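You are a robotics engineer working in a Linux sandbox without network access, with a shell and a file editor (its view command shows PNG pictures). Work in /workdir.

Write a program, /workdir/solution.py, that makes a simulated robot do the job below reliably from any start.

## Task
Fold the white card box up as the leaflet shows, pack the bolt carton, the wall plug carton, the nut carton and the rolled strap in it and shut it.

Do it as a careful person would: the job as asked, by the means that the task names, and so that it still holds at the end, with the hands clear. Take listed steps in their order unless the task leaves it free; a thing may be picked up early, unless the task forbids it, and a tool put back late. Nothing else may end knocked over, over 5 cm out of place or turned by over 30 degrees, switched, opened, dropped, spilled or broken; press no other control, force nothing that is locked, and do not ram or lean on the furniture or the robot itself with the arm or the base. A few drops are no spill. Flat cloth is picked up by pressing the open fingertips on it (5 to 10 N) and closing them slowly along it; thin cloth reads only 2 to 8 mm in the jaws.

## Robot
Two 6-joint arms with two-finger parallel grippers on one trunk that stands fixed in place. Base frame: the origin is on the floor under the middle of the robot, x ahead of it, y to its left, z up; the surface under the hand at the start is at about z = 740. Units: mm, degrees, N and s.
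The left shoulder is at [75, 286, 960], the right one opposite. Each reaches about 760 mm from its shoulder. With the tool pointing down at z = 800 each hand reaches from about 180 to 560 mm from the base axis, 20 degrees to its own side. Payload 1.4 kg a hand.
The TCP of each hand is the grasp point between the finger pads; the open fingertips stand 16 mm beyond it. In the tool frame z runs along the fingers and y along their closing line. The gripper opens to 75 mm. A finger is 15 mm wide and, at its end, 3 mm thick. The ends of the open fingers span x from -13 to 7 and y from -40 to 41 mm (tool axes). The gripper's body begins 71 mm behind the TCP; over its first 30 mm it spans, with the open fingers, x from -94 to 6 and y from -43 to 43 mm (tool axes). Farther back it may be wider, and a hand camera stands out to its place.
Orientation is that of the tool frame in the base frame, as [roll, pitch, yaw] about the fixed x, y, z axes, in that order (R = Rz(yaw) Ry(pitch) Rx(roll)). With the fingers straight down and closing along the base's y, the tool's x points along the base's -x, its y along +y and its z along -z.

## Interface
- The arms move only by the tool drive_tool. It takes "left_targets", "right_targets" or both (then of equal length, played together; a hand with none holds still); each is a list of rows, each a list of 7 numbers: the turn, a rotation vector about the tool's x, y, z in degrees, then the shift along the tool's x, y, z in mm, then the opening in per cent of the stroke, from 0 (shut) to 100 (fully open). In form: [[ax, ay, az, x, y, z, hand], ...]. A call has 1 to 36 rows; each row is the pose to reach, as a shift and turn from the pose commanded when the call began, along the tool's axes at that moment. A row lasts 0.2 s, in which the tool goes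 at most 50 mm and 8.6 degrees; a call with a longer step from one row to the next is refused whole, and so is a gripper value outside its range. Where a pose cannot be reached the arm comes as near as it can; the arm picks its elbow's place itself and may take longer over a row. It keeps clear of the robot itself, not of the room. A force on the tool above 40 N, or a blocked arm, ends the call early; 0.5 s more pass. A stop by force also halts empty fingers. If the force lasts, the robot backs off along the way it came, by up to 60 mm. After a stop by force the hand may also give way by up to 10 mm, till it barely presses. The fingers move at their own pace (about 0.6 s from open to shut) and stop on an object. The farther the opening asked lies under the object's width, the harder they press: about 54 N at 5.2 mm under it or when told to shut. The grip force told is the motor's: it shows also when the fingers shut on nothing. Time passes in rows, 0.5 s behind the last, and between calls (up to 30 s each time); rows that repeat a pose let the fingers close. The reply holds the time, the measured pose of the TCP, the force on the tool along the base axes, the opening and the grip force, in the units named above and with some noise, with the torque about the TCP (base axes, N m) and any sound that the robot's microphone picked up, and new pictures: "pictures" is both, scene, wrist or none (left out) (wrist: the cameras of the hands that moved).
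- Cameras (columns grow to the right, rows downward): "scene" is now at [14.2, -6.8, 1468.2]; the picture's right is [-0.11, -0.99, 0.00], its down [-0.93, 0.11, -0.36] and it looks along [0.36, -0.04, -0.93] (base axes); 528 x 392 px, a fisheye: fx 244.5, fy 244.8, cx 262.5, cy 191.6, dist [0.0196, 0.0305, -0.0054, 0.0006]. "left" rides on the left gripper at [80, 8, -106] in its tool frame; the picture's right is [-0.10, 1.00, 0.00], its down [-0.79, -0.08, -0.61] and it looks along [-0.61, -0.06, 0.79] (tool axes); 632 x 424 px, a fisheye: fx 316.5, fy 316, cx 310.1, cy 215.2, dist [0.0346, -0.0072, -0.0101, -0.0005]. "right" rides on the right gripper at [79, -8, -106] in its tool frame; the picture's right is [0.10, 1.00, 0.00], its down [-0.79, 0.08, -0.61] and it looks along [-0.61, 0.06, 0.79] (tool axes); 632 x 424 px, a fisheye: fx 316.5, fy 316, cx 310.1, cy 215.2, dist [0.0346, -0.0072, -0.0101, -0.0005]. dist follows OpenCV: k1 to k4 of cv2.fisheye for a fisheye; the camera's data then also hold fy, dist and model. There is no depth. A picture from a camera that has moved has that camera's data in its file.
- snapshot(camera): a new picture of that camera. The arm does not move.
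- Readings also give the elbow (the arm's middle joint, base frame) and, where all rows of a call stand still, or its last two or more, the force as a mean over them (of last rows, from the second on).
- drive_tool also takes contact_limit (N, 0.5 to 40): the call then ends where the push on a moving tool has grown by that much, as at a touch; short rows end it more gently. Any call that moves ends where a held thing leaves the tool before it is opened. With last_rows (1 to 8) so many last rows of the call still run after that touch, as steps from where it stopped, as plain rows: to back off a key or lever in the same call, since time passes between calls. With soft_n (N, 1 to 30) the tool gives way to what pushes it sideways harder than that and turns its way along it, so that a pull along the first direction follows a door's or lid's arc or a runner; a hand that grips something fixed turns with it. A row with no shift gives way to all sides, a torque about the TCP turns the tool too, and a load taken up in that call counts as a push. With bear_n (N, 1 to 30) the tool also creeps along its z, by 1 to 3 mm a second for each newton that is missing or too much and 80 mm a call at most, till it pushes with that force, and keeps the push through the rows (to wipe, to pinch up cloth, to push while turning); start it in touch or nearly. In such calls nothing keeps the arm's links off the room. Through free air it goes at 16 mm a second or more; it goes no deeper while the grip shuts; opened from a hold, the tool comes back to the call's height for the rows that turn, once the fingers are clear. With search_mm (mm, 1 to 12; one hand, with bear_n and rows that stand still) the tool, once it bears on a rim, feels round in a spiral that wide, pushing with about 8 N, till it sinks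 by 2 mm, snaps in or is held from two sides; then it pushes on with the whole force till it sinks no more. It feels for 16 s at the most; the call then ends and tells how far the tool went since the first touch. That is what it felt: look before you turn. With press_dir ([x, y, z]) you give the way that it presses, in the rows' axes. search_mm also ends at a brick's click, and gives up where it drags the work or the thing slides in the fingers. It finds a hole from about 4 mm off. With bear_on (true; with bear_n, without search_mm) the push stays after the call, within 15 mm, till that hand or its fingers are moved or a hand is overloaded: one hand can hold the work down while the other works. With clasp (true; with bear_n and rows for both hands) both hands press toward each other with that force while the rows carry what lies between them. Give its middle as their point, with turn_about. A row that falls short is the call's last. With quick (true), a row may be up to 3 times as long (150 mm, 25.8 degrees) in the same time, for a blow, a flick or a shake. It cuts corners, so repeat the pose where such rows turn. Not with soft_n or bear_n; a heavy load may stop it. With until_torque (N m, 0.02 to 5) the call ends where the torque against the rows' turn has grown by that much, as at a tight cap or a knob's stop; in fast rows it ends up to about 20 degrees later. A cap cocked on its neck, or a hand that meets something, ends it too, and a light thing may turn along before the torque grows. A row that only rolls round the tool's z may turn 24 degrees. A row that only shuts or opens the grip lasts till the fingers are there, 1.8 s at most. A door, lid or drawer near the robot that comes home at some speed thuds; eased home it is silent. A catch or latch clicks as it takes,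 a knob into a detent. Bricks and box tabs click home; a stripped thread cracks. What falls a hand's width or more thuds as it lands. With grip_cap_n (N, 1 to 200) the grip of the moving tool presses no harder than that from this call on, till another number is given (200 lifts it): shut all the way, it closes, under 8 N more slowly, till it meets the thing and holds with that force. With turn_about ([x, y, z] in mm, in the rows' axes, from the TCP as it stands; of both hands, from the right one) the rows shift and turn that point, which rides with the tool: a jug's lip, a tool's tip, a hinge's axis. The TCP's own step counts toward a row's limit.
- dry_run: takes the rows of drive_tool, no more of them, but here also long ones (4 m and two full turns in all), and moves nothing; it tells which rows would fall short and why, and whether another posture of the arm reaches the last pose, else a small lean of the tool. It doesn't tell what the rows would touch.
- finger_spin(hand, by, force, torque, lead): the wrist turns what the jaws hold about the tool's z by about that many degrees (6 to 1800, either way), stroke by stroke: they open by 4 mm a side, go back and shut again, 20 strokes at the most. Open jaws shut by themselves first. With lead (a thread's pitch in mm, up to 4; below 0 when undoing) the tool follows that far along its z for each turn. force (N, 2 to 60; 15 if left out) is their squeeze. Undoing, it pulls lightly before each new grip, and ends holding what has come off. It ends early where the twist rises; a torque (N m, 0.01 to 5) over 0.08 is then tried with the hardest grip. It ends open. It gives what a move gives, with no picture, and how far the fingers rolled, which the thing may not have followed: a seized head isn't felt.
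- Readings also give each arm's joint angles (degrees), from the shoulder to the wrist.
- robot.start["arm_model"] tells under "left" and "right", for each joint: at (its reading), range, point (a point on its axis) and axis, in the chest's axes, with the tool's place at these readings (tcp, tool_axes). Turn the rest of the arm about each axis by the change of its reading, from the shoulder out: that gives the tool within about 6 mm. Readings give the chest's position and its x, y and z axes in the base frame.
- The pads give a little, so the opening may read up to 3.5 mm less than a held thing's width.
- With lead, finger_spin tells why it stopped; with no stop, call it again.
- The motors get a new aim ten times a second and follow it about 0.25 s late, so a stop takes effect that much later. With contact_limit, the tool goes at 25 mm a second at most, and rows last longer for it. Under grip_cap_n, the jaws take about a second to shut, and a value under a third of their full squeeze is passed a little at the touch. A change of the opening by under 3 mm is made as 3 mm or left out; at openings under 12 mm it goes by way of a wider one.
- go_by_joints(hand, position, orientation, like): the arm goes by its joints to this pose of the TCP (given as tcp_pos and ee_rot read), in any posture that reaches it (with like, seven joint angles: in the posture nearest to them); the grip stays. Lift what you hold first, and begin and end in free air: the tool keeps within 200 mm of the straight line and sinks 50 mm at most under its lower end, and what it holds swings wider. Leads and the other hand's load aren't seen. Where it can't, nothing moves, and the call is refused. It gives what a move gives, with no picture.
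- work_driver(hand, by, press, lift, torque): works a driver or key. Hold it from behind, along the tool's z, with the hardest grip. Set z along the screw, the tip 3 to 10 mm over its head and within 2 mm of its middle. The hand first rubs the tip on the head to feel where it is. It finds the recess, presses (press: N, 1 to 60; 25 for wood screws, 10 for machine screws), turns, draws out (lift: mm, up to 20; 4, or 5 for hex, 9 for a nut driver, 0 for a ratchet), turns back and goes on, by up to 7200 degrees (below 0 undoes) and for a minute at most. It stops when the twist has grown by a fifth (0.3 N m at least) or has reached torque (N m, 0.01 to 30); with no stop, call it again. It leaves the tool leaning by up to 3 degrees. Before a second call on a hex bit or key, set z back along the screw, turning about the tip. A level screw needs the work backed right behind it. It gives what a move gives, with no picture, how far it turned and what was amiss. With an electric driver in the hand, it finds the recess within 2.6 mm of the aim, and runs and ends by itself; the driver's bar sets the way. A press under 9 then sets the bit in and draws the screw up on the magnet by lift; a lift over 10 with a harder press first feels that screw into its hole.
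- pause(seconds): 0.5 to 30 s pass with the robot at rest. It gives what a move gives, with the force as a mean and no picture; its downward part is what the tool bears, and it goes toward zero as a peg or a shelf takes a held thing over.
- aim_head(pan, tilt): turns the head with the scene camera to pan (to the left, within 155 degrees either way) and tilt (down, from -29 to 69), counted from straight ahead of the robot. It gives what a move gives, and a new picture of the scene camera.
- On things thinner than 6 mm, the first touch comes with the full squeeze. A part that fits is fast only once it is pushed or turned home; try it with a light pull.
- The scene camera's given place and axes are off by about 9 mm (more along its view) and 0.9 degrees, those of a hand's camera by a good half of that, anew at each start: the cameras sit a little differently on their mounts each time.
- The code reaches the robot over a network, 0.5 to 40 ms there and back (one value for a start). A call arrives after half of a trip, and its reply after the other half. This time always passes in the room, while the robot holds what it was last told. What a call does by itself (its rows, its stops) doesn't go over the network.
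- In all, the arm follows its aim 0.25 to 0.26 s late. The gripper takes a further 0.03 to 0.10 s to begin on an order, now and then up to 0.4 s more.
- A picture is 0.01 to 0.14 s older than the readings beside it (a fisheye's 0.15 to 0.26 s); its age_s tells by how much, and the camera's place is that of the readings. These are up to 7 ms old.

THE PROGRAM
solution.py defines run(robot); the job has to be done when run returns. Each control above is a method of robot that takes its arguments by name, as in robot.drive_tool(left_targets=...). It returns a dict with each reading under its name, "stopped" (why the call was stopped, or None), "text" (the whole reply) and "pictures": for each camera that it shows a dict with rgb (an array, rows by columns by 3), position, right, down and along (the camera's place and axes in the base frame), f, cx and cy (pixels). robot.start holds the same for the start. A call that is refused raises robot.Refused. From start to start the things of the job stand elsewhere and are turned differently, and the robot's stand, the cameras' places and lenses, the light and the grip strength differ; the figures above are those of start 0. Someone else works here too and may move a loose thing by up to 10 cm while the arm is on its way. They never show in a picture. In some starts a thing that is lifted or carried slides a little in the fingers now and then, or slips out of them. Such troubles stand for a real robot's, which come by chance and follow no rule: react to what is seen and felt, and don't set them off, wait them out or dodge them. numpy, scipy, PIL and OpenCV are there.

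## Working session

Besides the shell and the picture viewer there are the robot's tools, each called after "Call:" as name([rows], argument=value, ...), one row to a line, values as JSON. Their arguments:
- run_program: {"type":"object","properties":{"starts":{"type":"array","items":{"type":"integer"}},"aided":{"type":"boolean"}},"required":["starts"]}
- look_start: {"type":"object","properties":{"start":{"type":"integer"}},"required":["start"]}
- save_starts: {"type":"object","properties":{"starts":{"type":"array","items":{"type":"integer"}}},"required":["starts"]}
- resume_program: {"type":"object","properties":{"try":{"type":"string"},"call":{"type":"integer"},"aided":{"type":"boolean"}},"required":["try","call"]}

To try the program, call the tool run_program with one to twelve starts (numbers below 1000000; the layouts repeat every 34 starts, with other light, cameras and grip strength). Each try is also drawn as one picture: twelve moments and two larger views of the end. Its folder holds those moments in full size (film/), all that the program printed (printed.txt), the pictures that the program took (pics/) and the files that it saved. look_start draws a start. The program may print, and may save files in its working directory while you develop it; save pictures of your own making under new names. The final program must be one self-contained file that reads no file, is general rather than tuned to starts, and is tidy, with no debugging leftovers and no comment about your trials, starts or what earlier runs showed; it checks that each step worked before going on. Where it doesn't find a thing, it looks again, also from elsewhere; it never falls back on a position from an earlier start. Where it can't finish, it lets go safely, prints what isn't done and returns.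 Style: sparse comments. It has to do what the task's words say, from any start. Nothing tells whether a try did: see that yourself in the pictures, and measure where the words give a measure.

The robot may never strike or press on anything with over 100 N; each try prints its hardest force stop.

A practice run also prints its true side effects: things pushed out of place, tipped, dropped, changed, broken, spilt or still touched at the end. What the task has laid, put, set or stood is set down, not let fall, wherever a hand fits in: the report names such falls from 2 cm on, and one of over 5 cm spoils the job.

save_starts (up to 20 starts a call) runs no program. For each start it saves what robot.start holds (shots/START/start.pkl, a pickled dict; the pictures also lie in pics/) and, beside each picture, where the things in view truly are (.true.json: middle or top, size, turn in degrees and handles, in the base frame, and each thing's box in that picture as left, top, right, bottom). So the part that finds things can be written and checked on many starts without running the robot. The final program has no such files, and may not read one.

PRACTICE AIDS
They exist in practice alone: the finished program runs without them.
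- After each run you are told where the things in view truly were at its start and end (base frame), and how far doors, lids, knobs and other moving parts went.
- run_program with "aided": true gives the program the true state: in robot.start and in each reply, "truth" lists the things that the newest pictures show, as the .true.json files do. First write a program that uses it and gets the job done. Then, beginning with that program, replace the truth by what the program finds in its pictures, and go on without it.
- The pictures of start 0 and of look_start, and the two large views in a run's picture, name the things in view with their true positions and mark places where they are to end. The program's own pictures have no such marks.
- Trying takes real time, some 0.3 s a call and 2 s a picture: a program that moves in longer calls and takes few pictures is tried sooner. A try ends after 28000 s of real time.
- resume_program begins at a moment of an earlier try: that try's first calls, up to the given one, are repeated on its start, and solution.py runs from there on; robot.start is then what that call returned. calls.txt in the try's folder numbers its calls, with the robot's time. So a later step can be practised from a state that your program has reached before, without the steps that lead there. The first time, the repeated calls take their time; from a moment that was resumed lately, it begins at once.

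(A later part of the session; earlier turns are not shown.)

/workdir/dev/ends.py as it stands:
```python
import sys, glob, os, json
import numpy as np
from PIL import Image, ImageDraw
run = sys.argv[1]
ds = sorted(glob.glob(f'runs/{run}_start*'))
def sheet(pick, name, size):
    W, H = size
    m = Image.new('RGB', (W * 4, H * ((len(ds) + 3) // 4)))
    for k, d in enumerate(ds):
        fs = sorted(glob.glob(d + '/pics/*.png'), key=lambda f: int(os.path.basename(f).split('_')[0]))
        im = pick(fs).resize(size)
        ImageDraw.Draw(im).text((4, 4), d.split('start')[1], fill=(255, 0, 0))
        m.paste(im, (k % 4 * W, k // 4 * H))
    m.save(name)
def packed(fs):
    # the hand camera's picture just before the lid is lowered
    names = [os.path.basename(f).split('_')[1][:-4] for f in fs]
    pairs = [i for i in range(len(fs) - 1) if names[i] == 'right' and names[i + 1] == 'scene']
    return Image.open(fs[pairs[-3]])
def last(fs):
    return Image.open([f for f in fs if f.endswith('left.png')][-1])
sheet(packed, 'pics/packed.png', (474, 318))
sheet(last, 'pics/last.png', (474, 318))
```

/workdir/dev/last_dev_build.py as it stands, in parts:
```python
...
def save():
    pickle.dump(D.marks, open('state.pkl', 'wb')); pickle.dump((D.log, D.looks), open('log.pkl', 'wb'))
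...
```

Call:
run_program(starts=[232640,285830,289576,477430,979792,116257,749187,847766,836527,722484,908446,893493])

```text
start 232640: the program ran to its end; ended at 937 s after 441 calls; force stops 0; side effects: none; picture: runs/136_start232640/film.png
truly, at the start (base frame, mm): white card box middle [428.0, 228.0, 741.0], turned 10.0 degrees; bolt carton middle [678.0, -83.0, 763.0], turned -80.0 degrees; white card box inside top [428.0, 229.0, 743.0], turned 10.0 degrees; wall plug carton middle [609.0, -115.0, 763.0], turned -80.0 degrees; nut carton middle [530.0, -79.0, 763.0], turned -80.0 degrees; rolled strap middle [483.0, -163.0, 763.0], turned -80.0 degrees; white card box left side middle [302.0, 205.0, 741.0], turned to 0.0 degrees (shut 90.0, open 0.0); white card box left front ear middle [320.0, 104.0, 741.0], turned to -0.0 degrees (shut 90.0, open 0.0); wax tin lid middle [370.0, -410.0, 746.0], turned -90.0 degrees; wax pad middle [330.0, -338.0, 750.0], turned -90.0 degrees; white card box left back ear middle [284.0, 306.0, 741.0], turned to 0.0 degrees (shut 90.0, open 0.0); white card box front wall middle [446.0, 126.0, 741.0], turned to -0.0 degrees (shut 90.0, open 0.0); white card box wall top middle [451.0, 97.0, 741.0], turned to -0.0 degrees (shut 90.0, open 0.0); white card box inner wall middle [456.0, 68.0, 741.0], turned to -0.0 degrees (shut 90.0, open 0.0); white card box back wall middle [410.0, 329.0, 741.0], turned to -0.0 degrees (shut 90.0, open 0.0); wax tin middle [370.0, -265.0, 761.0], turned -90.0 degrees
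truly, at the end (base frame, mm): wax tin lid middle [370.0, -410.0, 746.0], turned -90.0 degrees; wax pad middle [330.0, -338.0, 750.0], turned -90.0 degrees; wax tin middle [370.0, -265.0, 761.0], turned -90.0 degrees; white card box back wall middle [406.0, 251.0, 768.0], turned to 88.7 degrees (shut 90.0, open 0.0); duster middle [570.0, -346.0, 762.0], its own corners [[646.0, -424.0, 741.0], [677.0, -312.0, 743.0], [523.0, -288.0, 741.0], [498.0, -479.0, 741.0]], 28% lying open; white card box left lid wing middle [316.0, 169.0, 772.0], turned to 88.0 degrees (shut 90.0, open 0.0); white card box lid middle [413.0, 181.0, 792.0], turned to 93.2 degrees (shut 90.0, open 0.0); white card box left side middle [312.0, 165.0, 768.0], turned to 89.5 degrees (shut 90.0, open 0.0); white card box right side middle [515.0, 184.0, 768.0], turned to 89.5 degrees (shut 90.0, open 0.0)
truly, parts that move: white card box left side turns from 90 (shut) to 0 (open) degrees: 0 at the start, 0 to 137 on the way, 89.5 at the end; white card box left front ear turns from 90 (shut) to 0 (open) degrees: -0 at the start, -5 to 151.6 on the way, 89.6 at the end; white card box left back ear turns from 90 (shut) to 0 (open) degrees: 0 at the start, -4.9 to 151.9 on the way, 90 at the end; white card box front wall turns from 90 (shut) to 0 (open) degrees: -0 at the start, -4.4 to 90.5 on the way, 89.5 at the end; white card box wall top turns from 90 (shut) to 0 (open) degrees: -0 at the start, -0.1 to 93.7 on the way, 85.8 at the end; white card box inner wall turns from 90 (shut) to 0 (open) degrees: -0 at the start, -1.3 to 109.9 on the way, 93.4 at the end; white card box back wall turns from 90 (shut) to 0 (open) degrees: -0 at the start, -1.3 to 90.5 on the way, 88.7 at the end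; white card box lid flap turns from 90 (shut) to 0 (open) degrees: 0 at the start, -10.7 to 109.7 on the way, 86.8 at the end

start 285830: the program ran to its end; ended at 917 s after 427 calls; force stops 0; side effects: none; picture: runs/136_start285830/film.png
truly, at the start (base frame, mm): white card box middle [474.0, 213.0, 741.0], turned 7.0 degrees; bolt carton middle [617.0, -54.0, 763.0], turned -76.0 degrees; white card box inside top [474.0, 214.0, 743.0], turned 7.0 degrees; wall plug carton middle [551.0, -90.0, 763.0], turned -76.0 degrees; nut carton middle [470.0, -59.0, 763.0], turned -76.0 degrees; rolled strap middle [428.0, -147.0, 763.0], turned -76.0 degrees; white card box left side middle [347.0, 197.0, 741.0], turned to 0.0 degrees (shut 90.0, open 0.0); white card box left front ear middle [360.0, 95.0, 741.0], turned to -0.0 degrees (shut 90.0, open 0.0); white card box front wall middle [487.0, 110.0, 741.0], turned to -0.0 degrees (shut 90.0, open 0.0); white card box left back ear middle [334.0, 299.0, 741.0], turned to 0.0 degrees (shut 90.0, open 0.0); white card box wall top middle [491.0, 80.0, 741.0], turned to -0.0 degrees (shut 90.0, open 0.0); wax tin middle [420.0, -265.0, 761.0], turned -90.0 degrees; white card box inner wall middle [494.0, 51.0, 741.0], turned to -0.0 degrees (shut 90.0, open 0.0); white card box back wall middle [461.0, 315.0, 741.0], turned to -0.0 degrees (shut 90.0, open 0.0); fittings board middle [516.0, -79.0, 746.0], turned -76.0 degrees; wax pad middle [380.0, -338.0, 750.0], turned -90.0 degrees
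truly, at the end (base frame, mm): wax tin lid middle [420.0, -410.0, 746.0], turned -90.0 degrees; wax pad middle [380.0, -338.0, 750.0], turned -90.0 degrees; wax tin middle [420.0, -265.0, 761.0], turned -90.0 degrees; white card box back wall middle [395.0, 249.0, 768.0], turned to 88.2 degrees (shut 90.0, open 0.0); white card box left lid wing middle [305.0, 165.0, 773.0], turned to 88.0 degrees (shut 90.0, open 0.0); white card box lid middle [402.0, 178.0, 793.0], turned to 93.1 degrees (shut 90.0, open 0.0); white card box left side middle [301.0, 161.0, 768.0], turned to 89.5 degrees (shut 90.0, open 0.0); duster middle [620.0, -346.0, 762.0], its own corners [[696.0, -424.0, 741.0], [727.0, -312.0, 743.0], [573.0, -288.0, 741.0], [548.0, -479.0, 741.0]], 28% lying open; white card box right side middle [504.0, 182.0, 768.0], turned to 89.5 degrees (shut 90.0, open 0.0)
truly, parts that move: white card box left side turns from 90 (shut) to 0 (open) degrees: 0 at the start, 0 to 136.5 on the way, 89.5 at the end; white card box left front ear turns from 90 (shut) to 0 (open) degrees: -0 at the start, -3.8 to 151.6 on the way, 89.6 at the end; white card box front wall turns from 90 (shut) to 0 (open) degrees: -0 at the start, -3.3 to 90.6 on the way, 89.5 at the end; white card box left back ear turns from 90 (shut) to 0 (open) degrees: 0 at the start, -3.8 to 152.5 on the way, 90.2 at the end; white card box wall top turns from 90 (shut) to 0 (open) degrees: -0 at the start, -0.4 to 97.9 on the way, 86.4 at the end; white card box inner wall turns from 90 (shut) to 0 (open) degrees: -0 at the start, -0.6 to 109 on the way, 92.8 at the end; white card box back wall turns from 90 (shut) to 0 (open) degrees: -0 at the start, -1.3 to 90.5 on the way, 88.2 at the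 end; white card box left lid wing turns from 90 (shut) to 0 (open) degrees: 0 at the start, 0 to 144.4 on the way, 88 at the end

start 289576: the program ran to its end; ended at 888 s after 416 calls; force stops 0; side effects: none; picture: runs/136_start289576/film.png
truly, at the start (base frame, mm): white card box middle [397.0, 108.0, 741.0], turned 3.0 degrees; bolt carton middle [400.0, -248.0, 763.0], turned 90.0 degrees; white card box inside top [397.0, 110.0, 743.0], turned 3.0 degrees; wall plug carton middle [473.0, -228.0, 763.0], turned 90.0 degrees; nut carton middle [545.0, -278.0, 763.0], turned 90.0 degrees; rolled strap middle [606.0, -203.0, 763.0], turned 90.0 degrees; white card box left front ear middle [274.0, -1.0, 741.0], turned to -0.0 degrees (shut 90.0, open 0.0); white card box left side middle [269.0, 102.0, 741.0], turned to 0.0 degrees (shut 90.0, open 0.0); wax pad middle [280.0, -488.0, 750.0], turned -90.0 degrees; wax tin lid middle [320.0, -560.0, 746.0], turned -90.0 degrees; white card box front wall middle [402.0, 5.0, 741.0], turned to -0.0 degrees (shut 90.0, open 0.0); wax tin middle [320.0, -415.0, 761.0], turned -90.0 degrees; white card box wall top middle [403.0, -25.0, 741.0], turned to -0.0 degrees (shut 90.0, open 0.0); white card box inner wall middle [405.0, -54.0, 741.0], turned to -0.0 degrees (shut 90.0, open 0.0); white card box left back ear middle [264.0, 204.0, 741.0], turned to 0.0 degrees (shut 90.0, open 0.0); white card box back wall middle [392.0, 211.0, 741.0], turned to -0.0 degrees (shut 90.0, open 0.0)
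truly, at the end (base frame, mm): wax pad middle [280.0, -488.0, 750.0], turned -90.0 degrees; wax tin lid middle [320.0, -560.0, 746.0], turned -90.0 degrees; wax tin middle [320.0, -415.0, 761.0], turned -90.0 degrees; duster middle [520.0, -496.0, 762.0], its own corners [[596.0, -574.0, 741.0], [627.0, -462.0, 743.0], [473.0, -438.0, 741.0], [448.0, -629.0, 741.0]], 28% lying open; white card box back wall middle [402.0, 238.0, 768.0], turned to 88.3 degrees (shut 90.0, open 0.0); white card box left lid wing middle [311.0, 157.0, 773.0], turned to 88.0 degrees (shut 90.0, open 0.0); white card box lid middle [408.0, 168.0, 794.0], turned to 92.3 degrees (shut 90.0, open 0.0); white card box left side middle [307.0, 153.0, 768.0], turned to 89.3 degrees (shut 90.0, open 0.0); fittings board middle [505.0, -248.0, 746.0], turned 90.0 degrees; white card box right side middle [510.0, 170.0, 768.0], turned to 89.3 degrees (shut 90.0, open 0.0)
truly, parts that move: white card box left front ear turns from 90 (shut) to 0 (open) degrees: -0 at the start, -9.7 to 151.9 on the way, 89.6 at the end; white card box left side turns from 90 (shut) to 0 (open) degrees: 0 at the start, 0 to 139.3 on the way, 89.3 at the end; white card box front wall turns from 90 (shut) to 0 (open) degrees: -0 at the start, -3.7 to 90.4 on the way, 89.5 at the end; white card box wall top turns from 90 (shut) to 0 (open) degrees: -0 at the start, -0.1 to 97 on the way, 85.8 at the end; white card box inner wall turns from 90 (shut) to 0 (open) degrees: -0 at the start, -0 to 109.3 on the way, 93.4 at the end; white card box left back ear turns from 90 (shut) to 0 (open) degrees: 0 at the start, -9.7 to 152.2 on the way, 90.1 at the end; white card box back wall turns from 90 (shut) to 0 (open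) degrees: -0 at the start, -1.3 to 90.5 on the way, 88.3 at the end; white card box lid flap turns from 90 (shut) to 0 (open) degrees: 0 at the start, -12.6 to 104.7 on the way, 87.6 at the end

start 477430: the program ran to its end; ended at 833 s after 385 calls; force stops 0; side effects: none; picture: runs/136_start477430/film.png
truly, at the start (base frame, mm): white card box middle [378.0, 232.0, 741.0], turned 1.0 degrees; bolt carton middle [556.0, -107.0, 763.0], turned -96.0 degrees; white card box inside top [378.0, 233.0, 743.0], turned 1.0 degrees; wall plug carton middle [481.0, -119.0, 763.0], turned -96.0 degrees; nut carton middle [415.0, -61.0, 763.0], turned -96.0 degrees; rolled strap middle [346.0, -128.0, 763.0], turned -96.0 degrees; white card box front wall middle [379.0, 128.0, 741.0], turned to -0.0 degrees (shut 90.0, open 0.0); wax tin lid middle [370.0, -410.0, 746.0], turned -90.0 degrees; white card box left side middle [250.0, 230.0, 741.0], turned to -0.0 degrees (shut 90.0, open 0.0); white card box wall top middle [380.0, 99.0, 741.0], turned to -0.0 degrees (shut 90.0, open 0.0); white card box left front ear middle [251.0, 127.0, 741.0], turned to -0.0 degrees (shut 90.0, open 0.0); white card box inner wall middle [380.0, 69.0, 741.0], turned to -0.0 degrees (shut 90.0, open 0.0); white card box back wall middle [376.0, 335.0, 741.0], turned to -0.0 degrees (shut 90.0, open 0.0); white card box right side middle [506.0, 234.0, 741.0], turned to 0.0 degrees (shut 90.0, open 0.0); white card box left back ear middle [248.0, 332.0, 741.0], turned to 0.0 degrees (shut 90.0, open 0.0); white card box right front ear middle [507.0, 131.0, 741.0], turned to -0.0 degrees (shut 90.0, open 0.0)
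truly, at the end (base frame, mm): wax tin lid middle [370.0, -410.0, 746.0], turned -90.0 degrees; wax pad middle [330.0, -338.0, 750.0], turned -90.0 degrees; wax tin middle [370.0, -265.0, 761.0], turned -90.0 degrees; white card box back wall middle [416.0, 236.0, 768.0], turned to 89.0 degrees (shut 90.0, open 0.0); white card box left lid wing middle [322.0, 157.0, 772.0], turned to 88.0 degrees (shut 90.0, open 0.0); white card box lid middle [420.0, 165.0, 793.0], turned to 92.4 degrees (shut 90.0, open 0.0); white card box left side middle [318.0, 153.0, 768.0], turned to 89.4 degrees (shut 90.0, open 0.0); duster middle [570.0, -346.0, 762.0], its own corners [[646.0, -424.0, 741.0], [677.0, -312.0, 743.0], [523.0, -288.0, 741.0], [498.0, -479.0, 741.0]], 28% lying open; fittings box leaflet middle [681.0, 295.0, 883.0], turned -89.0 degrees; white card box right side middle [522.0, 165.0, 768.0], turned to 89.4 degrees (shut 90.0, open 0.0)
truly, parts that move: white card box front wall turns from 90 (shut) to 0 (open) degrees: -0 at the start, -4 to 90.4 on the way, 89.5 at the end; white card box left side turns from 90 (shut) to 0 (open) degrees: -0 at the start, -0 to 138.2 on the way, 89.4 at the end; white card box wall top turns from 90 (shut) to 0 (open) degrees: -0 at the start, -0.2 to 97.1 on the way, 85.5 at the end; white card box left front ear turns from 90 (shut) to 0 (open) degrees: -0 at the start, -7.4 to 152 on the way, 89.6 at the end; white card box inner wall turns from 90 (shut) to 0 (open) degrees: -0 at the start, -0 to 108.9 on the way, 93.7 at the end; white card box back wall turns from 90 (shut) to 0 (open) degrees: -0 at the start, -1.3 to 90.5 on the way, 89 at the end; white card box right side turns from 90 (shut) to 0 (open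) degrees: 0 at the start, 0 to 140.8 on the way, 89.4 at the end; white card box left back ear turns from 90 (shut) to 0 (open) degrees: 0 at the start, -7.3 to 152.3 on the way, 90.8 at the end

start 979792: the program ran to its end; ended at 927 s after 438 calls; force stops 0; side effects: none; picture: runs/136_start979792/film.png
truly, at the start (base frame, mm): white card box middle [433.0, 188.0, 741.0], turned -3.0 degrees; bolt carton middle [385.0, -138.0, 763.0], turned 90.0 degrees; white card box inside top [433.0, 190.0, 743.0], turned -3.0 degrees; wall plug carton middle [457.0, -118.0, 763.0], turned 90.0 degrees; nut carton middle [530.0, -168.0, 763.0], turned 90.0 degrees; rolled strap middle [590.0, -92.0, 763.0], turned 90.0 degrees; wax pad middle [330.0, -388.0, 750.0], turned -90.0 degrees; wax tin lid middle [370.0, -460.0, 746.0], turned -90.0 degrees; white card box left front ear middle [300.0, 92.0, 741.0], turned to -0.0 degrees (shut 90.0, open 0.0); white card box left side middle [305.0, 195.0, 741.0], turned to 0.0 degrees (shut 90.0, open 0.0); wax tin middle [370.0, -315.0, 761.0], turned -90.0 degrees; white card box front wall middle [428.0, 85.0, 741.0], turned to -0.0 degrees (shut 90.0, open 0.0); white card box wall top middle [426.0, 55.0, 741.0], turned to -0.0 degrees (shut 90.0, open 0.0); white card box inner wall middle [425.0, 26.0, 741.0], turned to -0.0 degrees (shut 90.0, open 0.0); white card box left back ear middle [310.0, 297.0, 741.0], turned to 0.0 degrees (shut 90.0, open 0.0); white card box back wall middle [438.0, 291.0, 741.0], turned to -0.0 degrees (shut 90.0, open 0.0)
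truly, at the end (base frame, mm): wax tin lid middle [370.0, -460.0, 746.0], turned -90.0 degrees; wax pad middle [330.0, -388.0, 750.0], turned -90.0 degrees; wax tin middle [370.0, -315.0, 761.0], turned -90.0 degrees; white card box back wall middle [402.0, 250.0, 768.0], turned to 87.9 degrees (shut 90.0, open 0.0); duster middle [570.0, -396.0, 762.0], its own corners [[646.0, -474.0, 741.0], [677.0, -362.0, 743.0], [523.0, -338.0, 741.0], [498.0, -529.0, 741.0]], 28% lying open; white card box left lid wing middle [313.0, 166.0, 773.0], turned to 88.0 degrees (shut 90.0, open 0.0); white card box lid middle [410.0, 180.0, 794.0], turned to 92.8 degrees (shut 90.0, open 0.0); white card box left side middle [309.0, 162.0, 768.0], turned to 89.4 degrees (shut 90.0, open 0.0); white card box right side middle [512.0, 184.0, 768.0], turned to 89.4 degrees (shut 90.0, open 0.0)
truly, parts that move: white card box left front ear turns from 90 (shut) to 0 (open) degrees: -0 at the start, -11.8 to 151.5 on the way, 89.6 at the end; white card box left side turns from 90 (shut) to 0 (open) degrees: 0 at the start, 0 to 140.3 on the way, 89.4 at the end; white card box front wall turns from 90 (shut) to 0 (open) degrees: -0 at the start, -4.6 to 90.4 on the way, 89.5 at the end; white card box wall top turns from 90 (shut) to 0 (open) degrees: -0 at the start, -0.2 to 97.1 on the way, 86.9 at the end; white card box inner wall turns from 90 (shut) to 0 (open) degrees: -0 at the start, -0 to 109.9 on the way, 92.3 at the end; white card box left back ear turns from 90 (shut) to 0 (open) degrees: 0 at the start, -11.7 to 152.4 on the way, 89.9 at the end; white card box back wall turns from 90 (shut) to 0 (open) degrees: -0 at the start, -1.3 to 90.5 on the way, 87.9 at the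 end; white card box left lid wing turns from 90 (shut) to 0 (open) degrees: 0 at the start, -3.6 to 144.6 on the way, 88 at the end

start 116257: the program ran to its end; ended at 883 s after 417 calls; force stops 1, the hardest at 40 N; side effects: none; picture: runs/136_start116257/film.png
truly, at the start (base frame, mm): white card box middle [474.0, 171.0, 741.0], turned 0.0 degrees; bolt carton middle [597.0, -144.0, 763.0], turned -74.0 degrees; white card box inside top [474.0, 173.0, 743.0], turned 0.0 degrees; wall plug carton middle [533.0, -184.0, 763.0], turned -74.0 degrees; nut carton middle [450.0, -156.0, 763.0], turned -74.0 degrees; rolled strap middle [412.0, -245.0, 763.0], turned -74.0 degrees; white card box left front ear middle [346.0, 68.0, 741.0], turned to -0.0 degrees (shut 90.0, open 0.0); wax tin lid middle [420.0, -510.0, 746.0], turned -90.0 degrees; white card box left side middle [346.0, 171.0, 741.0], turned to 0.0 degrees (shut 90.0, open 0.0); wax pad middle [380.0, -438.0, 750.0], turned -90.0 degrees; white card box front wall middle [474.0, 68.0, 741.0], turned to -0.0 degrees (shut 90.0, open 0.0); white card box wall top middle [474.0, 38.0, 741.0], turned to -0.0 degrees (shut 90.0, open 0.0); white card box inner wall middle [475.0, 9.0, 741.0], turned to -0.0 degrees (shut 90.0, open 0.0); wax tin middle [420.0, -365.0, 761.0], turned -90.0 degrees; white card box left back ear middle [345.0, 273.0, 741.0], turned to 0.0 degrees (shut 90.0, open 0.0); white card box back wall middle [473.0, 274.0, 741.0], turned to -0.0 degrees (shut 90.0, open 0.0)
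truly, at the end (base frame, mm): wax pad middle [380.0, -438.0, 750.0], turned -90.0 degrees; wax tin lid middle [420.0, -510.0, 746.0], turned -90.0 degrees; wax tin middle [420.0, -365.0, 761.0], turned -90.0 degrees; white card box back wall middle [399.0, 252.0, 768.0], turned to 88.1 degrees (shut 90.0, open 0.0); duster middle [620.0, -446.0, 762.0], its own corners [[696.0, -524.0, 741.0], [727.0, -412.0, 743.0], [573.0, -388.0, 741.0], [548.0, -579.0, 741.0]], 28% lying open; white card box left lid wing middle [308.0, 170.0, 773.0], turned to 88.0 degrees (shut 90.0, open 0.0); white card box lid middle [405.0, 182.0, 793.0], turned to 93.1 degrees (shut 90.0, open 0.0); white card box left side middle [305.0, 165.0, 768.0], turned to 89.5 degrees (shut 90.0, open 0.0); fittings board middle [497.0, -173.0, 746.0], turned -74.0 degrees; white card box right side middle [507.0, 184.0, 768.0], turned to 89.5 degrees (shut 90.0, open 0.0)
truly, parts that move: white card box left front ear turns from 90 (shut) to 0 (open) degrees: -0 at the start, -14.7 to 151.9 on the way, 89.6 at the end; white card box left side turns from 90 (shut) to 0 (open) degrees: 0 at the start, 0 to 141.8 on the way, 89.5 at the end; white card box front wall turns from 90 (shut) to 0 (open) degrees: -0 at the start, -4.1 to 90.5 on the way, 89.5 at the end; white card box wall top turns from 90 (shut) to 0 (open) degrees: -0 at the start, -0.2 to 96.9 on the way, 86.4 at the end; white card box inner wall turns from 90 (shut) to 0 (open) degrees: -0 at the start, -1.6 to 109.2 on the way, 92.8 at the end; white card box left back ear turns from 90 (shut) to 0 (open) degrees: 0 at the start, -14.7 to 151.5 on the way, 89.9 at the end; white card box back wall turns from 90 (shut) to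 0 (open) degrees: -0 at the start, -1.3 to 90.5 on the way, 88.1 at the end; white card box left lid wing turns from 90 (shut) to 0 (open) degrees: 0 at the start, 0 to 145.4 on the way, 88 at the end

start 749187: the program ran to its end; ended at 842 s after 390 calls; force stops 0; side effects: none; picture: runs/136_start749187/film.png
truly, at the start (base frame, mm): white card box middle [496.0, 131.0, 741.0], turned -3.0 degrees; bolt carton middle [371.0, -146.0, 763.0], turned 76.0 degrees; white card box inside top [496.0, 133.0, 743.0], turned -3.0 degrees; wall plug carton middle [447.0, -144.0, 763.0], turned 76.0 degrees; nut carton middle [505.0, -210.0, 763.0], turned 76.0 degrees; rolled strap middle [582.0, -152.0, 763.0], turned 76.0 degrees; white card box left side middle [368.0, 138.0, 741.0], turned to 0.0 degrees (shut 90.0, open 0.0); white card box left front ear middle [362.0, 36.0, 741.0], turned to -0.0 degrees (shut 90.0, open 0.0); fittings board middle [473.0, -172.0, 746.0], turned 76.0 degrees; white card box left back ear middle [374.0, 241.0, 741.0], turned to 0.0 degrees (shut 90.0, open 0.0); wax tin middle [420.0, -365.0, 761.0], turned -90.0 degrees; white card box front wall middle [490.0, 28.0, 741.0], turned to -0.0 degrees (shut 90.0, open 0.0); white card box inner wall middle [487.0, -31.0, 741.0], turned to -0.0 degrees (shut 90.0, open 0.0); white card box back wall middle [502.0, 234.0, 741.0], turned to -0.0 degrees (shut 90.0, open 0.0); white card box wall top middle [488.0, -2.0, 741.0], turned to -0.0 degrees (shut 90.0, open 0.0); white card box left lid wing middle [391.0, 342.0, 741.0], turned to 0.0 degrees (shut 90.0, open 0.0)
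truly, at the end (base frame, mm): wax pad middle [380.0, -438.0, 750.0], turned -90.0 degrees; wax tin lid middle [420.0, -510.0, 746.0], turned -90.0 degrees; wax tin middle [420.0, -365.0, 761.0], turned -90.0 degrees; white card box back wall middle [411.0, 240.0, 768.0], turned to 88.7 degrees (shut 90.0, open 0.0); white card box left lid wing middle [320.0, 158.0, 773.0], turned to 88.0 degrees (shut 90.0, open 0.0); white card box lid middle [418.0, 170.0, 793.0], turned to 92.6 degrees (shut 90.0, open 0.0); white card box left side middle [317.0, 155.0, 768.0], turned to 89.4 degrees (shut 90.0, open 0.0); duster middle [620.0, -446.0, 762.0], its own corners [[696.0, -524.0, 741.0], [727.0, -412.0, 743.0], [573.0, -388.0, 741.0], [548.0, -579.0, 741.0]], 28% lying open; white card box right side middle [519.0, 172.0, 768.0], turned to 89.4 degrees (shut 90.0, open 0.0); fittings board middle [473.0, -172.0, 746.0], turned 76.0 degrees
truly, parts that move: white card box left side turns from 90 (shut) to 0 (open) degrees: 0 at the start, 0 to 137.9 on the way, 89.4 at the end; white card box left front ear turns from 90 (shut) to 0 (open) degrees: -0 at the start, -6.6 to 151.6 on the way, 89.6 at the end; white card box left back ear turns from 90 (shut) to 0 (open) degrees: 0 at the start, -6.6 to 152.6 on the way, 90.2 at the end; white card box front wall turns from 90 (shut) to 0 (open) degrees: -0 at the start, -3.8 to 90.5 on the way, 89.5 at the end; white card box inner wall turns from 90 (shut) to 0 (open) degrees: -0 at the start, -1.4 to 109.6 on the way, 95 at the end; white card box back wall turns from 90 (shut) to 0 (open) degrees: -0 at the start, -1.3 to 90.5 on the way, 88.7 at the end; white card box wall top turns from 90 (shut) to 0 (open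) degrees: -0 at the start, -0.3 to 97.1 on the way, 84.2 at the end; white card box left lid wing turns from 90 (shut) to 0 (open) degrees: 0 at the start, 0 to 145.7 on the way, 88 at the end

start 847766: the program ran to its end; ended at 941 s after 434 calls; force stops 0; side effects: none; picture: runs/136_start847766/film.png
truly, at the start (base frame, mm): white card box middle [343.0, 126.0, 741.0], turned 8.0 degrees; bolt carton middle [501.0, -151.0, 763.0], turned -82.0 degrees; white card box inside top [342.0, 127.0, 743.0], turned 8.0 degrees; wall plug carton middle [431.0, -182.0, 763.0], turned -82.0 degrees; nut carton middle [353.0, -143.0, 763.0], turned -82.0 degrees; rolled strap middle [303.0, -226.0, 763.0], turned -82.0 degrees; white card box front wall middle [357.0, 24.0, 741.0], turned to -0.0 degrees (shut 90.0, open 0.0); wax tin middle [320.0, -365.0, 761.0], turned -90.0 degrees; white card box left side middle [216.0, 107.0, 741.0], turned to -0.0 degrees (shut 90.0, open 0.0); fittings board middle [397.0, -167.0, 746.0], turned -82.0 degrees; white card box wall top middle [362.0, -6.0, 741.0], turned to -0.0 degrees (shut 90.0, open 0.0); white card box left front ear middle [231.0, 6.0, 741.0], turned to -0.0 degrees (shut 90.0, open 0.0); white card box back wall middle [328.0, 228.0, 741.0], turned to -0.0 degrees (shut 90.0, open 0.0); white card box inner wall middle [366.0, -35.0, 741.0], turned to -0.0 degrees (shut 90.0, open 0.0); white card box right side middle [469.0, 144.0, 741.0], turned to 0.0 degrees (shut 90.0, open 0.0); white card box left back ear middle [201.0, 209.0, 741.0], turned to 0.0 degrees (shut 90.0, open 0.0)
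truly, at the end (base frame, mm): wax tin lid middle [320.0, -510.0, 746.0], turned -90.0 degrees; wax pad middle [280.0, -438.0, 750.0], turned -90.0 degrees; wax tin middle [320.0, -365.0, 761.0], turned -90.0 degrees; duster middle [520.0, -446.0, 762.0], its own corners [[596.0, -524.0, 741.0], [627.0, -412.0, 743.0], [473.0, -388.0, 741.0], [448.0, -579.0, 741.0]], 28% lying open; white card box back wall middle [403.0, 248.0, 768.0], turned to 87.8 degrees (shut 90.0, open 0.0); white card box left lid wing middle [312.0, 165.0, 773.0], turned to 88.0 degrees (shut 90.0, open 0.0); white card box lid middle [409.0, 177.0, 793.0], turned to 93.5 degrees (shut 90.0, open 0.0); white card box left side middle [309.0, 161.0, 768.0], turned to 89.5 degrees (shut 90.0, open 0.0); fittings board middle [397.0, -167.0, 746.0], turned -82.0 degrees; white card box right side middle [511.0, 180.0, 768.0], turned to 89.5 degrees (shut 90.0, open 0.0)
truly, parts that move: white card box front wall turns from 90 (shut) to 0 (open) degrees: -0 at the start, -4.4 to 90.5 on the way, 89.5 at the end; white card box left side turns from 90 (shut) to 0 (open) degrees: -0 at the start, -0 to 139 on the way, 89.5 at the end; white card box wall top turns from 90 (shut) to 0 (open) degrees: -0 at the start, -0 to 97.1 on the way, 85.9 at the end; white card box left front ear turns from 90 (shut) to 0 (open) degrees: -0 at the start, -9 to 151.5 on the way, 89.6 at the end; white card box back wall turns from 90 (shut) to 0 (open) degrees: -0 at the start, -1.3 to 90.5 on the way, 87.8 at the end; white card box inner wall turns from 90 (shut) to 0 (open) degrees: -0 at the start, -1.4 to 109.4 on the way, 93.3 at the end; white card box right side turns from 90 (shut) to 0 (open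) degrees: 0 at the start, 0 to 140.9 on the way, 89.5 at the end; white card box left back ear turns from 90 (shut) to 0 (open) degrees: 0 at the start, -9 to 152.5 on the way, 89.8 at the end

start 836527: the program ran to its end; ended at 929 s after 435 calls; force stops 1, the hardest at 40 N; side effects: none; picture: runs/136_start836527/film.png
truly, at the start (base frame, mm): white card box middle [475.0, 208.0, 741.0], turned 3.0 degrees; bolt carton middle [412.0, -141.0, 763.0], turned 97.0 degrees; white card box inside top [475.0, 210.0, 743.0], turned 3.0 degrees; wall plug carton middle [482.0, -113.0, 763.0], turned 97.0 degrees; nut carton middle [560.0, -153.0, 763.0], turned 97.0 degrees; rolled strap middle [611.0, -71.0, 763.0], turned 97.0 degrees; white card box left front ear middle [351.0, 100.0, 741.0], turned to -0.0 degrees (shut 90.0, open 0.0); wax tin lid middle [420.0, -460.0, 746.0], turned -90.0 degrees; white card box left side middle [347.0, 202.0, 741.0], turned to 0.0 degrees (shut 90.0, open 0.0); wax pad middle [380.0, -388.0, 750.0], turned -90.0 degrees; white card box front wall middle [479.0, 105.0, 741.0], turned to -0.0 degrees (shut 90.0, open 0.0); white card box wall top middle [480.0, 75.0, 741.0], turned to -0.0 degrees (shut 90.0, open 0.0); white card box left back ear middle [342.0, 305.0, 741.0], turned to 0.0 degrees (shut 90.0, open 0.0); white card box inner wall middle [482.0, 46.0, 741.0], turned to 0.0 degrees (shut 90.0, open 0.0); wax tin middle [420.0, -315.0, 761.0], turned -90.0 degrees; white card box back wall middle [470.0, 311.0, 741.0], turned to -0.0 degrees (shut 90.0, open 0.0)
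truly, at the end (base frame, mm): wax tin lid middle [420.0, -460.0, 746.0], turned -90.0 degrees; wax pad middle [380.0, -388.0, 750.0], turned -90.0 degrees; wax tin middle [420.0, -315.0, 761.0], turned -90.0 degrees; white card box back wall middle [407.0, 241.0, 768.0], turned to 88.6 degrees (shut 90.0, open 0.0); white card box left lid wing middle [318.0, 158.0, 773.0], turned to 88.0 degrees (shut 90.0, open 0.0); white card box lid middle [415.0, 170.0, 793.0], turned to 92.3 degrees (shut 90.0, open 0.0); duster middle [620.0, -396.0, 762.0], its own corners [[696.0, -474.0, 741.0], [727.0, -362.0, 743.0], [573.0, -338.0, 741.0], [548.0, -529.0, 741.0]], 28% lying open; white card box left side middle [314.0, 154.0, 768.0], turned to 89.4 degrees (shut 90.0, open 0.0); white card box right side middle [516.0, 174.0, 768.0], turned to 89.4 degrees (shut 90.0, open 0.0)
truly, parts that move: white card box left front ear turns from 90 (shut) to 0 (open) degrees: -0 at the start, -14.7 to 151.3 on the way, 89.6 at the end; white card box left side turns from 90 (shut) to 0 (open) degrees: 0 at the start, 0 to 141.7 on the way, 89.4 at the end; white card box front wall turns from 90 (shut) to 0 (open) degrees: -0 at the start, -3 to 90.5 on the way, 89.5 at the end; white card box wall top turns from 90 (shut) to 0 (open) degrees: -0 at the start, -0.2 to 97.1 on the way, 85 at the end; white card box left back ear turns from 90 (shut) to 0 (open) degrees: 0 at the start, -14.7 to 152 on the way, 90.2 at the end; white card box inner wall turns from 90 (shut) to 0 (open) degrees: 0 at the start, 0 to 109.9 on the way, 94.2 at the end; white card box back wall turns from 90 (shut) to 0 (open) degrees: -0 at the start, -1.3 to 90.5 on the way, 88.6 at the end;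 white card box left lid wing turns from 90 (shut) to 0 (open) degrees: 0 at the start, 0 to 144.5 on the way, 88 at the end

start 722484: the program ran to its end; ended at 892 s after 426 calls; force stops 0; side effects: none; picture: runs/136_start722484/film.png
truly, at the start (base frame, mm): white card box middle [462.0, 156.0, 741.0], turned 19.0 degrees; bolt carton middle [630.0, -174.0, 763.0], turned -86.0 degrees; white card box inside top [461.0, 158.0, 743.0], turned 19.0 degrees; wall plug carton middle [559.0, -199.0, 763.0], turned -86.0 degrees; nut carton middle [484.0, -154.0, 763.0], turned -86.0 degrees; rolled strap middle [428.0, -234.0, 763.0], turned -86.0 degrees; white card box left side middle [341.0, 116.0, 741.0], turned to 0.0 degrees (shut 90.0, open 0.0); white card box left back ear middle [308.0, 213.0, 741.0], turned to 0.0 degrees (shut 90.0, open 0.0); white card box left front ear middle [373.0, 18.0, 741.0], turned to -0.0 degrees (shut 90.0, open 0.0); white card box back wall middle [429.0, 254.0, 741.0], turned to -0.0 degrees (shut 90.0, open 0.0); white card box front wall middle [495.0, 58.0, 741.0], turned to -0.0 degrees (shut 90.0, open 0.0); wax pad middle [380.0, -438.0, 750.0], turned -90.0 degrees; white card box left lid wing middle [286.0, 313.0, 741.0], turned to 0.0 degrees (shut 90.0, open 0.0); white card box wall top middle [504.0, 30.0, 741.0], turned to -0.0 degrees (shut 90.0, open 0.0); wax tin lid middle [420.0, -510.0, 746.0], turned -90.0 degrees; white card box inner wall middle [514.0, 2.0, 741.0], turned to -0.0 degrees (shut 90.0, open 0.0)
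truly, at the end (base frame, mm): wax pad middle [380.0, -438.0, 750.0], turned -90.0 degrees; wax tin lid middle [420.0, -510.0, 746.0], turned -90.0 degrees; wax tin middle [420.0, -365.0, 761.0], turned -90.0 degrees; white card box back wall middle [406.0, 238.0, 768.0], turned to 89.6 degrees (shut 90.0, open 0.0); white card box left lid wing middle [315.0, 156.0, 771.0], turned to 88.0 degrees (shut 90.0, open 0.0); duster middle [620.0, -446.0, 762.0], its own corners [[696.0, -524.0, 741.0], [727.0, -411.0, 743.0], [573.0, -388.0, 741.0], [549.0, -578.0, 741.0]], 28% lying open; white card box left side middle [311.0, 153.0, 768.0], turned to 89.6 degrees (shut 90.0, open 0.0); white card box lid middle [412.0, 167.0, 792.0], turned to 92.6 degrees (shut 90.0, open 0.0); white card box right side middle [514.0, 169.0, 768.0], turned to 89.6 degrees (shut 90.0, open 0.0)
truly, parts that move: white card box left side turns from 90 (shut) to 0 (open) degrees: 0 at the start, 0 to 138.3 on the way, 89.6 at the end; white card box left back ear turns from 90 (shut) to 0 (open) degrees: 0 at the start, -7.5 to 151.9 on the way, 91.2 at the end; white card box left front ear turns from 90 (shut) to 0 (open) degrees: -0 at the start, -7.5 to 151.9 on the way, 89.6 at the end; white card box back wall turns from 90 (shut) to 0 (open) degrees: -0 at the start, -1.4 to 90.5 on the way, 89.6 at the end; white card box front wall turns from 90 (shut) to 0 (open) degrees: -0 at the start, -5.6 to 90.5 on the way, 89.5 at the end; white card box left lid wing turns from 90 (shut) to 0 (open) degrees: 0 at the start, 0 to 144.6 on the way, 88 at the end; white card box wall top turns from 90 (shut) to 0 (open) degrees: -0 at the start, -0.3 to 97 on the way, 86.5 at the end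; white card box inner wall turns from 90 (shut) to 0 (open) degrees: -0 at the start, -0 to 110.5 on the way, 92.7 at the end

start 908446: the program ran to its end; ended at 883 s after 405 calls; force stops 0; side effects: none; picture: runs/136_start908446/film.png
truly, at the start (base frame, mm): white card box middle [452.0, 74.0, 741.0], turned -4.0 degrees; bolt carton middle [624.0, -226.0, 763.0], turned -79.0 degrees; white card box inside top [453.0, 76.0, 743.0], turned -4.0 degrees; wall plug carton middle [557.0, -260.0, 763.0], turned -79.0 degrees; nut carton middle [476.0, -225.0, 763.0], turned -79.0 degrees; rolled strap middle [431.0, -311.0, 763.0], turned -79.0 degrees; white card box left side middle [325.0, 84.0, 741.0], turned to 0.0 degrees (shut 90.0, open 0.0); white card box left front ear middle [318.0, -19.0, 741.0], turned to -0.0 degrees (shut 90.0, open 0.0); wax tin middle [420.0, -415.0, 761.0], turned -90.0 degrees; fittings board middle [522.0, -247.0, 746.0], turned -79.0 degrees; white card box left back ear middle [332.0, 186.0, 741.0], turned to 0.0 degrees (shut 90.0, open 0.0); wax pad middle [380.0, -488.0, 750.0], turned -90.0 degrees; white card box inner wall middle [441.0, -88.0, 741.0], turned to -0.0 degrees (shut 90.0, open 0.0); white card box front wall middle [445.0, -29.0, 741.0], turned to -0.0 degrees (shut 90.0, open 0.0); white card box wall top middle [443.0, -58.0, 741.0], turned to -0.0 degrees (shut 90.0, open 0.0); white card box back wall middle [460.0, 178.0, 741.0], turned to -0.0 degrees (shut 90.0, open 0.0)
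truly, at the end (base frame, mm): wax pad middle [380.0, -488.0, 750.0], turned -90.0 degrees; wax tin lid middle [420.0, -560.0, 746.0], turned -90.0 degrees; wax tin middle [420.0, -415.0, 761.0], turned -90.0 degrees; white card box back wall middle [407.0, 245.0, 768.0], turned to 89.0 degrees (shut 90.0, open 0.0); duster middle [620.0, -496.0, 762.0], its own corners [[696.0, -574.0, 741.0], [727.0, -462.0, 743.0], [573.0, -438.0, 741.0], [548.0, -629.0, 741.0]], 28% lying open; white card box left lid wing middle [315.0, 165.0, 772.0], turned to 88.0 degrees (shut 90.0, open 0.0); white card box lid middle [412.0, 175.0, 792.0], turned to 92.9 degrees (shut 90.0, open 0.0); white card box left side middle [311.0, 161.0, 768.0], turned to 89.5 degrees (shut 90.0, open 0.0); fittings board middle [522.0, -247.0, 746.0], turned -79.0 degrees; white card box right side middle [514.0, 176.0, 768.0], turned to 89.5 degrees (shut 90.0, open 0.0)
truly, parts that move: white card box left side turns from 90 (shut) to 0 (open) degrees: 0 at the start, 0 to 141.4 on the way, 89.5 at the end; white card box left front ear turns from 90 (shut) to 0 (open) degrees: -0 at the start, -13.9 to 151.8 on the way, 89.6 at the end; white card box left back ear turns from 90 (shut) to 0 (open) degrees: 0 at the start, -13.9 to 152.7 on the way, 90.6 at the end; white card box inner wall turns from 90 (shut) to 0 (open) degrees: -0 at the start, -1.6 to 109.7 on the way, 94.2 at the end; white card box front wall turns from 90 (shut) to 0 (open) degrees: -0 at the start, -4.1 to 90.5 on the way, 89.5 at the end; white card box wall top turns from 90 (shut) to 0 (open) degrees: -0 at the start, -0.1 to 97 on the way, 85 at the end; white card box back wall turns from 90 (shut) to 0 (open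) degrees: -0 at the start, -1.3 to 90.5 on the way, 89 at the end; white card box left lid wing turns from 90 (shut) to 0 (open) degrees: 0 at the start, 0 to 145.2 on the way, 88 at the end

start 893493: the program ran to its end; ended at 877 s after 408 calls; force stops 0; side effects: none; picture: runs/136_start893493/film.png
truly, at the start (base frame, mm): white card box middle [402.0, 169.0, 741.0], turned -14.0 degrees; bolt carton middle [536.0, -152.0, 763.0], turned -93.0 degrees; white card box inside top [402.0, 171.0, 743.0], turned -14.0 degrees; wall plug carton middle [462.0, -168.0, 763.0], turned -93.0 degrees; nut carton middle [393.0, -114.0, 763.0], turned -93.0 degrees; rolled strap middle [328.0, -185.0, 763.0], turned -93.0 degrees; fittings board middle [431.0, -146.0, 746.0], turned -93.0 degrees; white card box left side middle [277.0, 201.0, 741.0], turned to -0.0 degrees (shut 90.0, open 0.0); white card box front wall middle [376.0, 69.0, 741.0], turned to -0.0 degrees (shut 90.0, open 0.0); white card box back wall middle [427.0, 269.0, 741.0], turned to -0.0 degrees (shut 90.0, open 0.0); white card box left front ear middle [252.0, 102.0, 741.0], turned to -0.0 degrees (shut 90.0, open 0.0); white card box wall top middle [368.0, 40.0, 741.0], turned to -0.0 degrees (shut 90.0, open 0.0); white card box left back ear middle [303.0, 301.0, 741.0], turned to 0.0 degrees (shut 90.0, open 0.0); white card box inner wall middle [361.0, 12.0, 741.0], turned to -0.0 degrees (shut 90.0, open 0.0); white card box right side middle [526.0, 137.0, 741.0], turned to 0.0 degrees (shut 90.0, open 0.0); wax tin middle [370.0, -365.0, 761.0], turned -90.0 degrees
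truly, at the end (base frame, mm): wax tin lid middle [370.0, -510.0, 746.0], turned -90.0 degrees; wax pad middle [330.0, -438.0, 750.0], turned -90.0 degrees; wax tin middle [370.0, -365.0, 761.0], turned -90.0 degrees; duster middle [570.0, -446.0, 762.0], its own corners [[646.0, -524.0, 741.0], [677.0, -412.0, 743.0], [523.0, -388.0, 741.0], [498.0, -579.0, 741.0]], 28% lying open; white card box back wall middle [396.0, 252.0, 768.0], turned to 88.0 degrees (shut 90.0, open 0.0); white card box left lid wing middle [307.0, 168.0, 773.0], turned to 88.0 degrees (shut 90.0, open 0.0); white card box lid middle [404.0, 181.0, 793.0], turned to 92.9 degrees (shut 90.0, open 0.0); white card box left side middle [303.0, 164.0, 768.0], turned to 89.4 degrees (shut 90.0, open 0.0); white card box right side middle [506.0, 186.0, 768.0], turned to 89.4 degrees (shut 90.0, open 0.0); fittings board middle [431.0, -146.0, 746.0], turned -93.0 degrees
truly, parts that move: white card box left side turns from 90 (shut) to 0 (open) degrees: -0 at the start, -0 to 136.5 on the way, 89.4 at the end; white card box front wall turns from 90 (shut) to 0 (open) degrees: -0 at the start, -5.6 to 90.5 on the way, 89.5 at the end; white card box back wall turns from 90 (shut) to 0 (open) degrees: -0 at the start, -1.4 to 90.5 on the way, 88 at the end; white card box left front ear turns from 90 (shut) to 0 (open) degrees: -0 at the start, -3.9 to 151.8 on the way, 89.6 at the end; white card box wall top turns from 90 (shut) to 0 (open) degrees: -0 at the start, -0.2 to 95.7 on the way, 85.7 at the end; white card box left back ear turns from 90 (shut) to 0 (open) degrees: 0 at the start, -3.8 to 152.2 on the way, 89.7 at the end; white card box inner wall turns from 90 (shut) to 0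 (open) degrees: -0 at the start, -1.6 to 109.4 on the way, 93.5 at the end; white card box right side turns from 90 (shut) to 0 (open) degrees: 0 at the start, 0 to 141.2 on the way, 89.4 at the end
```

```bash
cd /workdir && cat runs/136_*/printed.txt | wc -c; python3 dev/ends.py 136; python3 - <<'E'
import glob
from PIL import Image
for d in ['runs/136_start116257','runs/136_start836527']:
    rows=[l.split() for l in open(d+'/calls.txt')]
    kinds=''.join({'drive_tool':'.','snapshot':'s','pause':'P','aim_head':'H','go_by_joints':'J'}.get(r[3],'?') for r in rows)
    print(d,[i+1 for i,k in enumerate(kinds) if k=='J']); print('  ',kinds[60:160])
a,b=Image.open('pics/packed.png'),Image.open('pics/last.png')
im=Image.new('RGB',(a.width,a.height*2)); im.paste(a,(0,0)); im.paste(b,(0,a.height)); im.resize((int(a.width*.72),int(a.height*2*.72))).save('pics/both.png')
E
```

```text
0
runs/136_start116257 [30, 32]
   .ss.ss..ss.ss.ss.ss.ss..s.P.s...s..s.P..P..s...s.P.s...s..s.P..P..s...s.P.s...P...s.s...P...s.s...P.
runs/136_start836527 [97, 102, 315, 411]
   ss.ss..s.P.s...s..s.P..P..s...s...s.Js.P.Js...s..s.P..P..s...s.P.s...P...s.s...P...s.s...P...s.s...P
```

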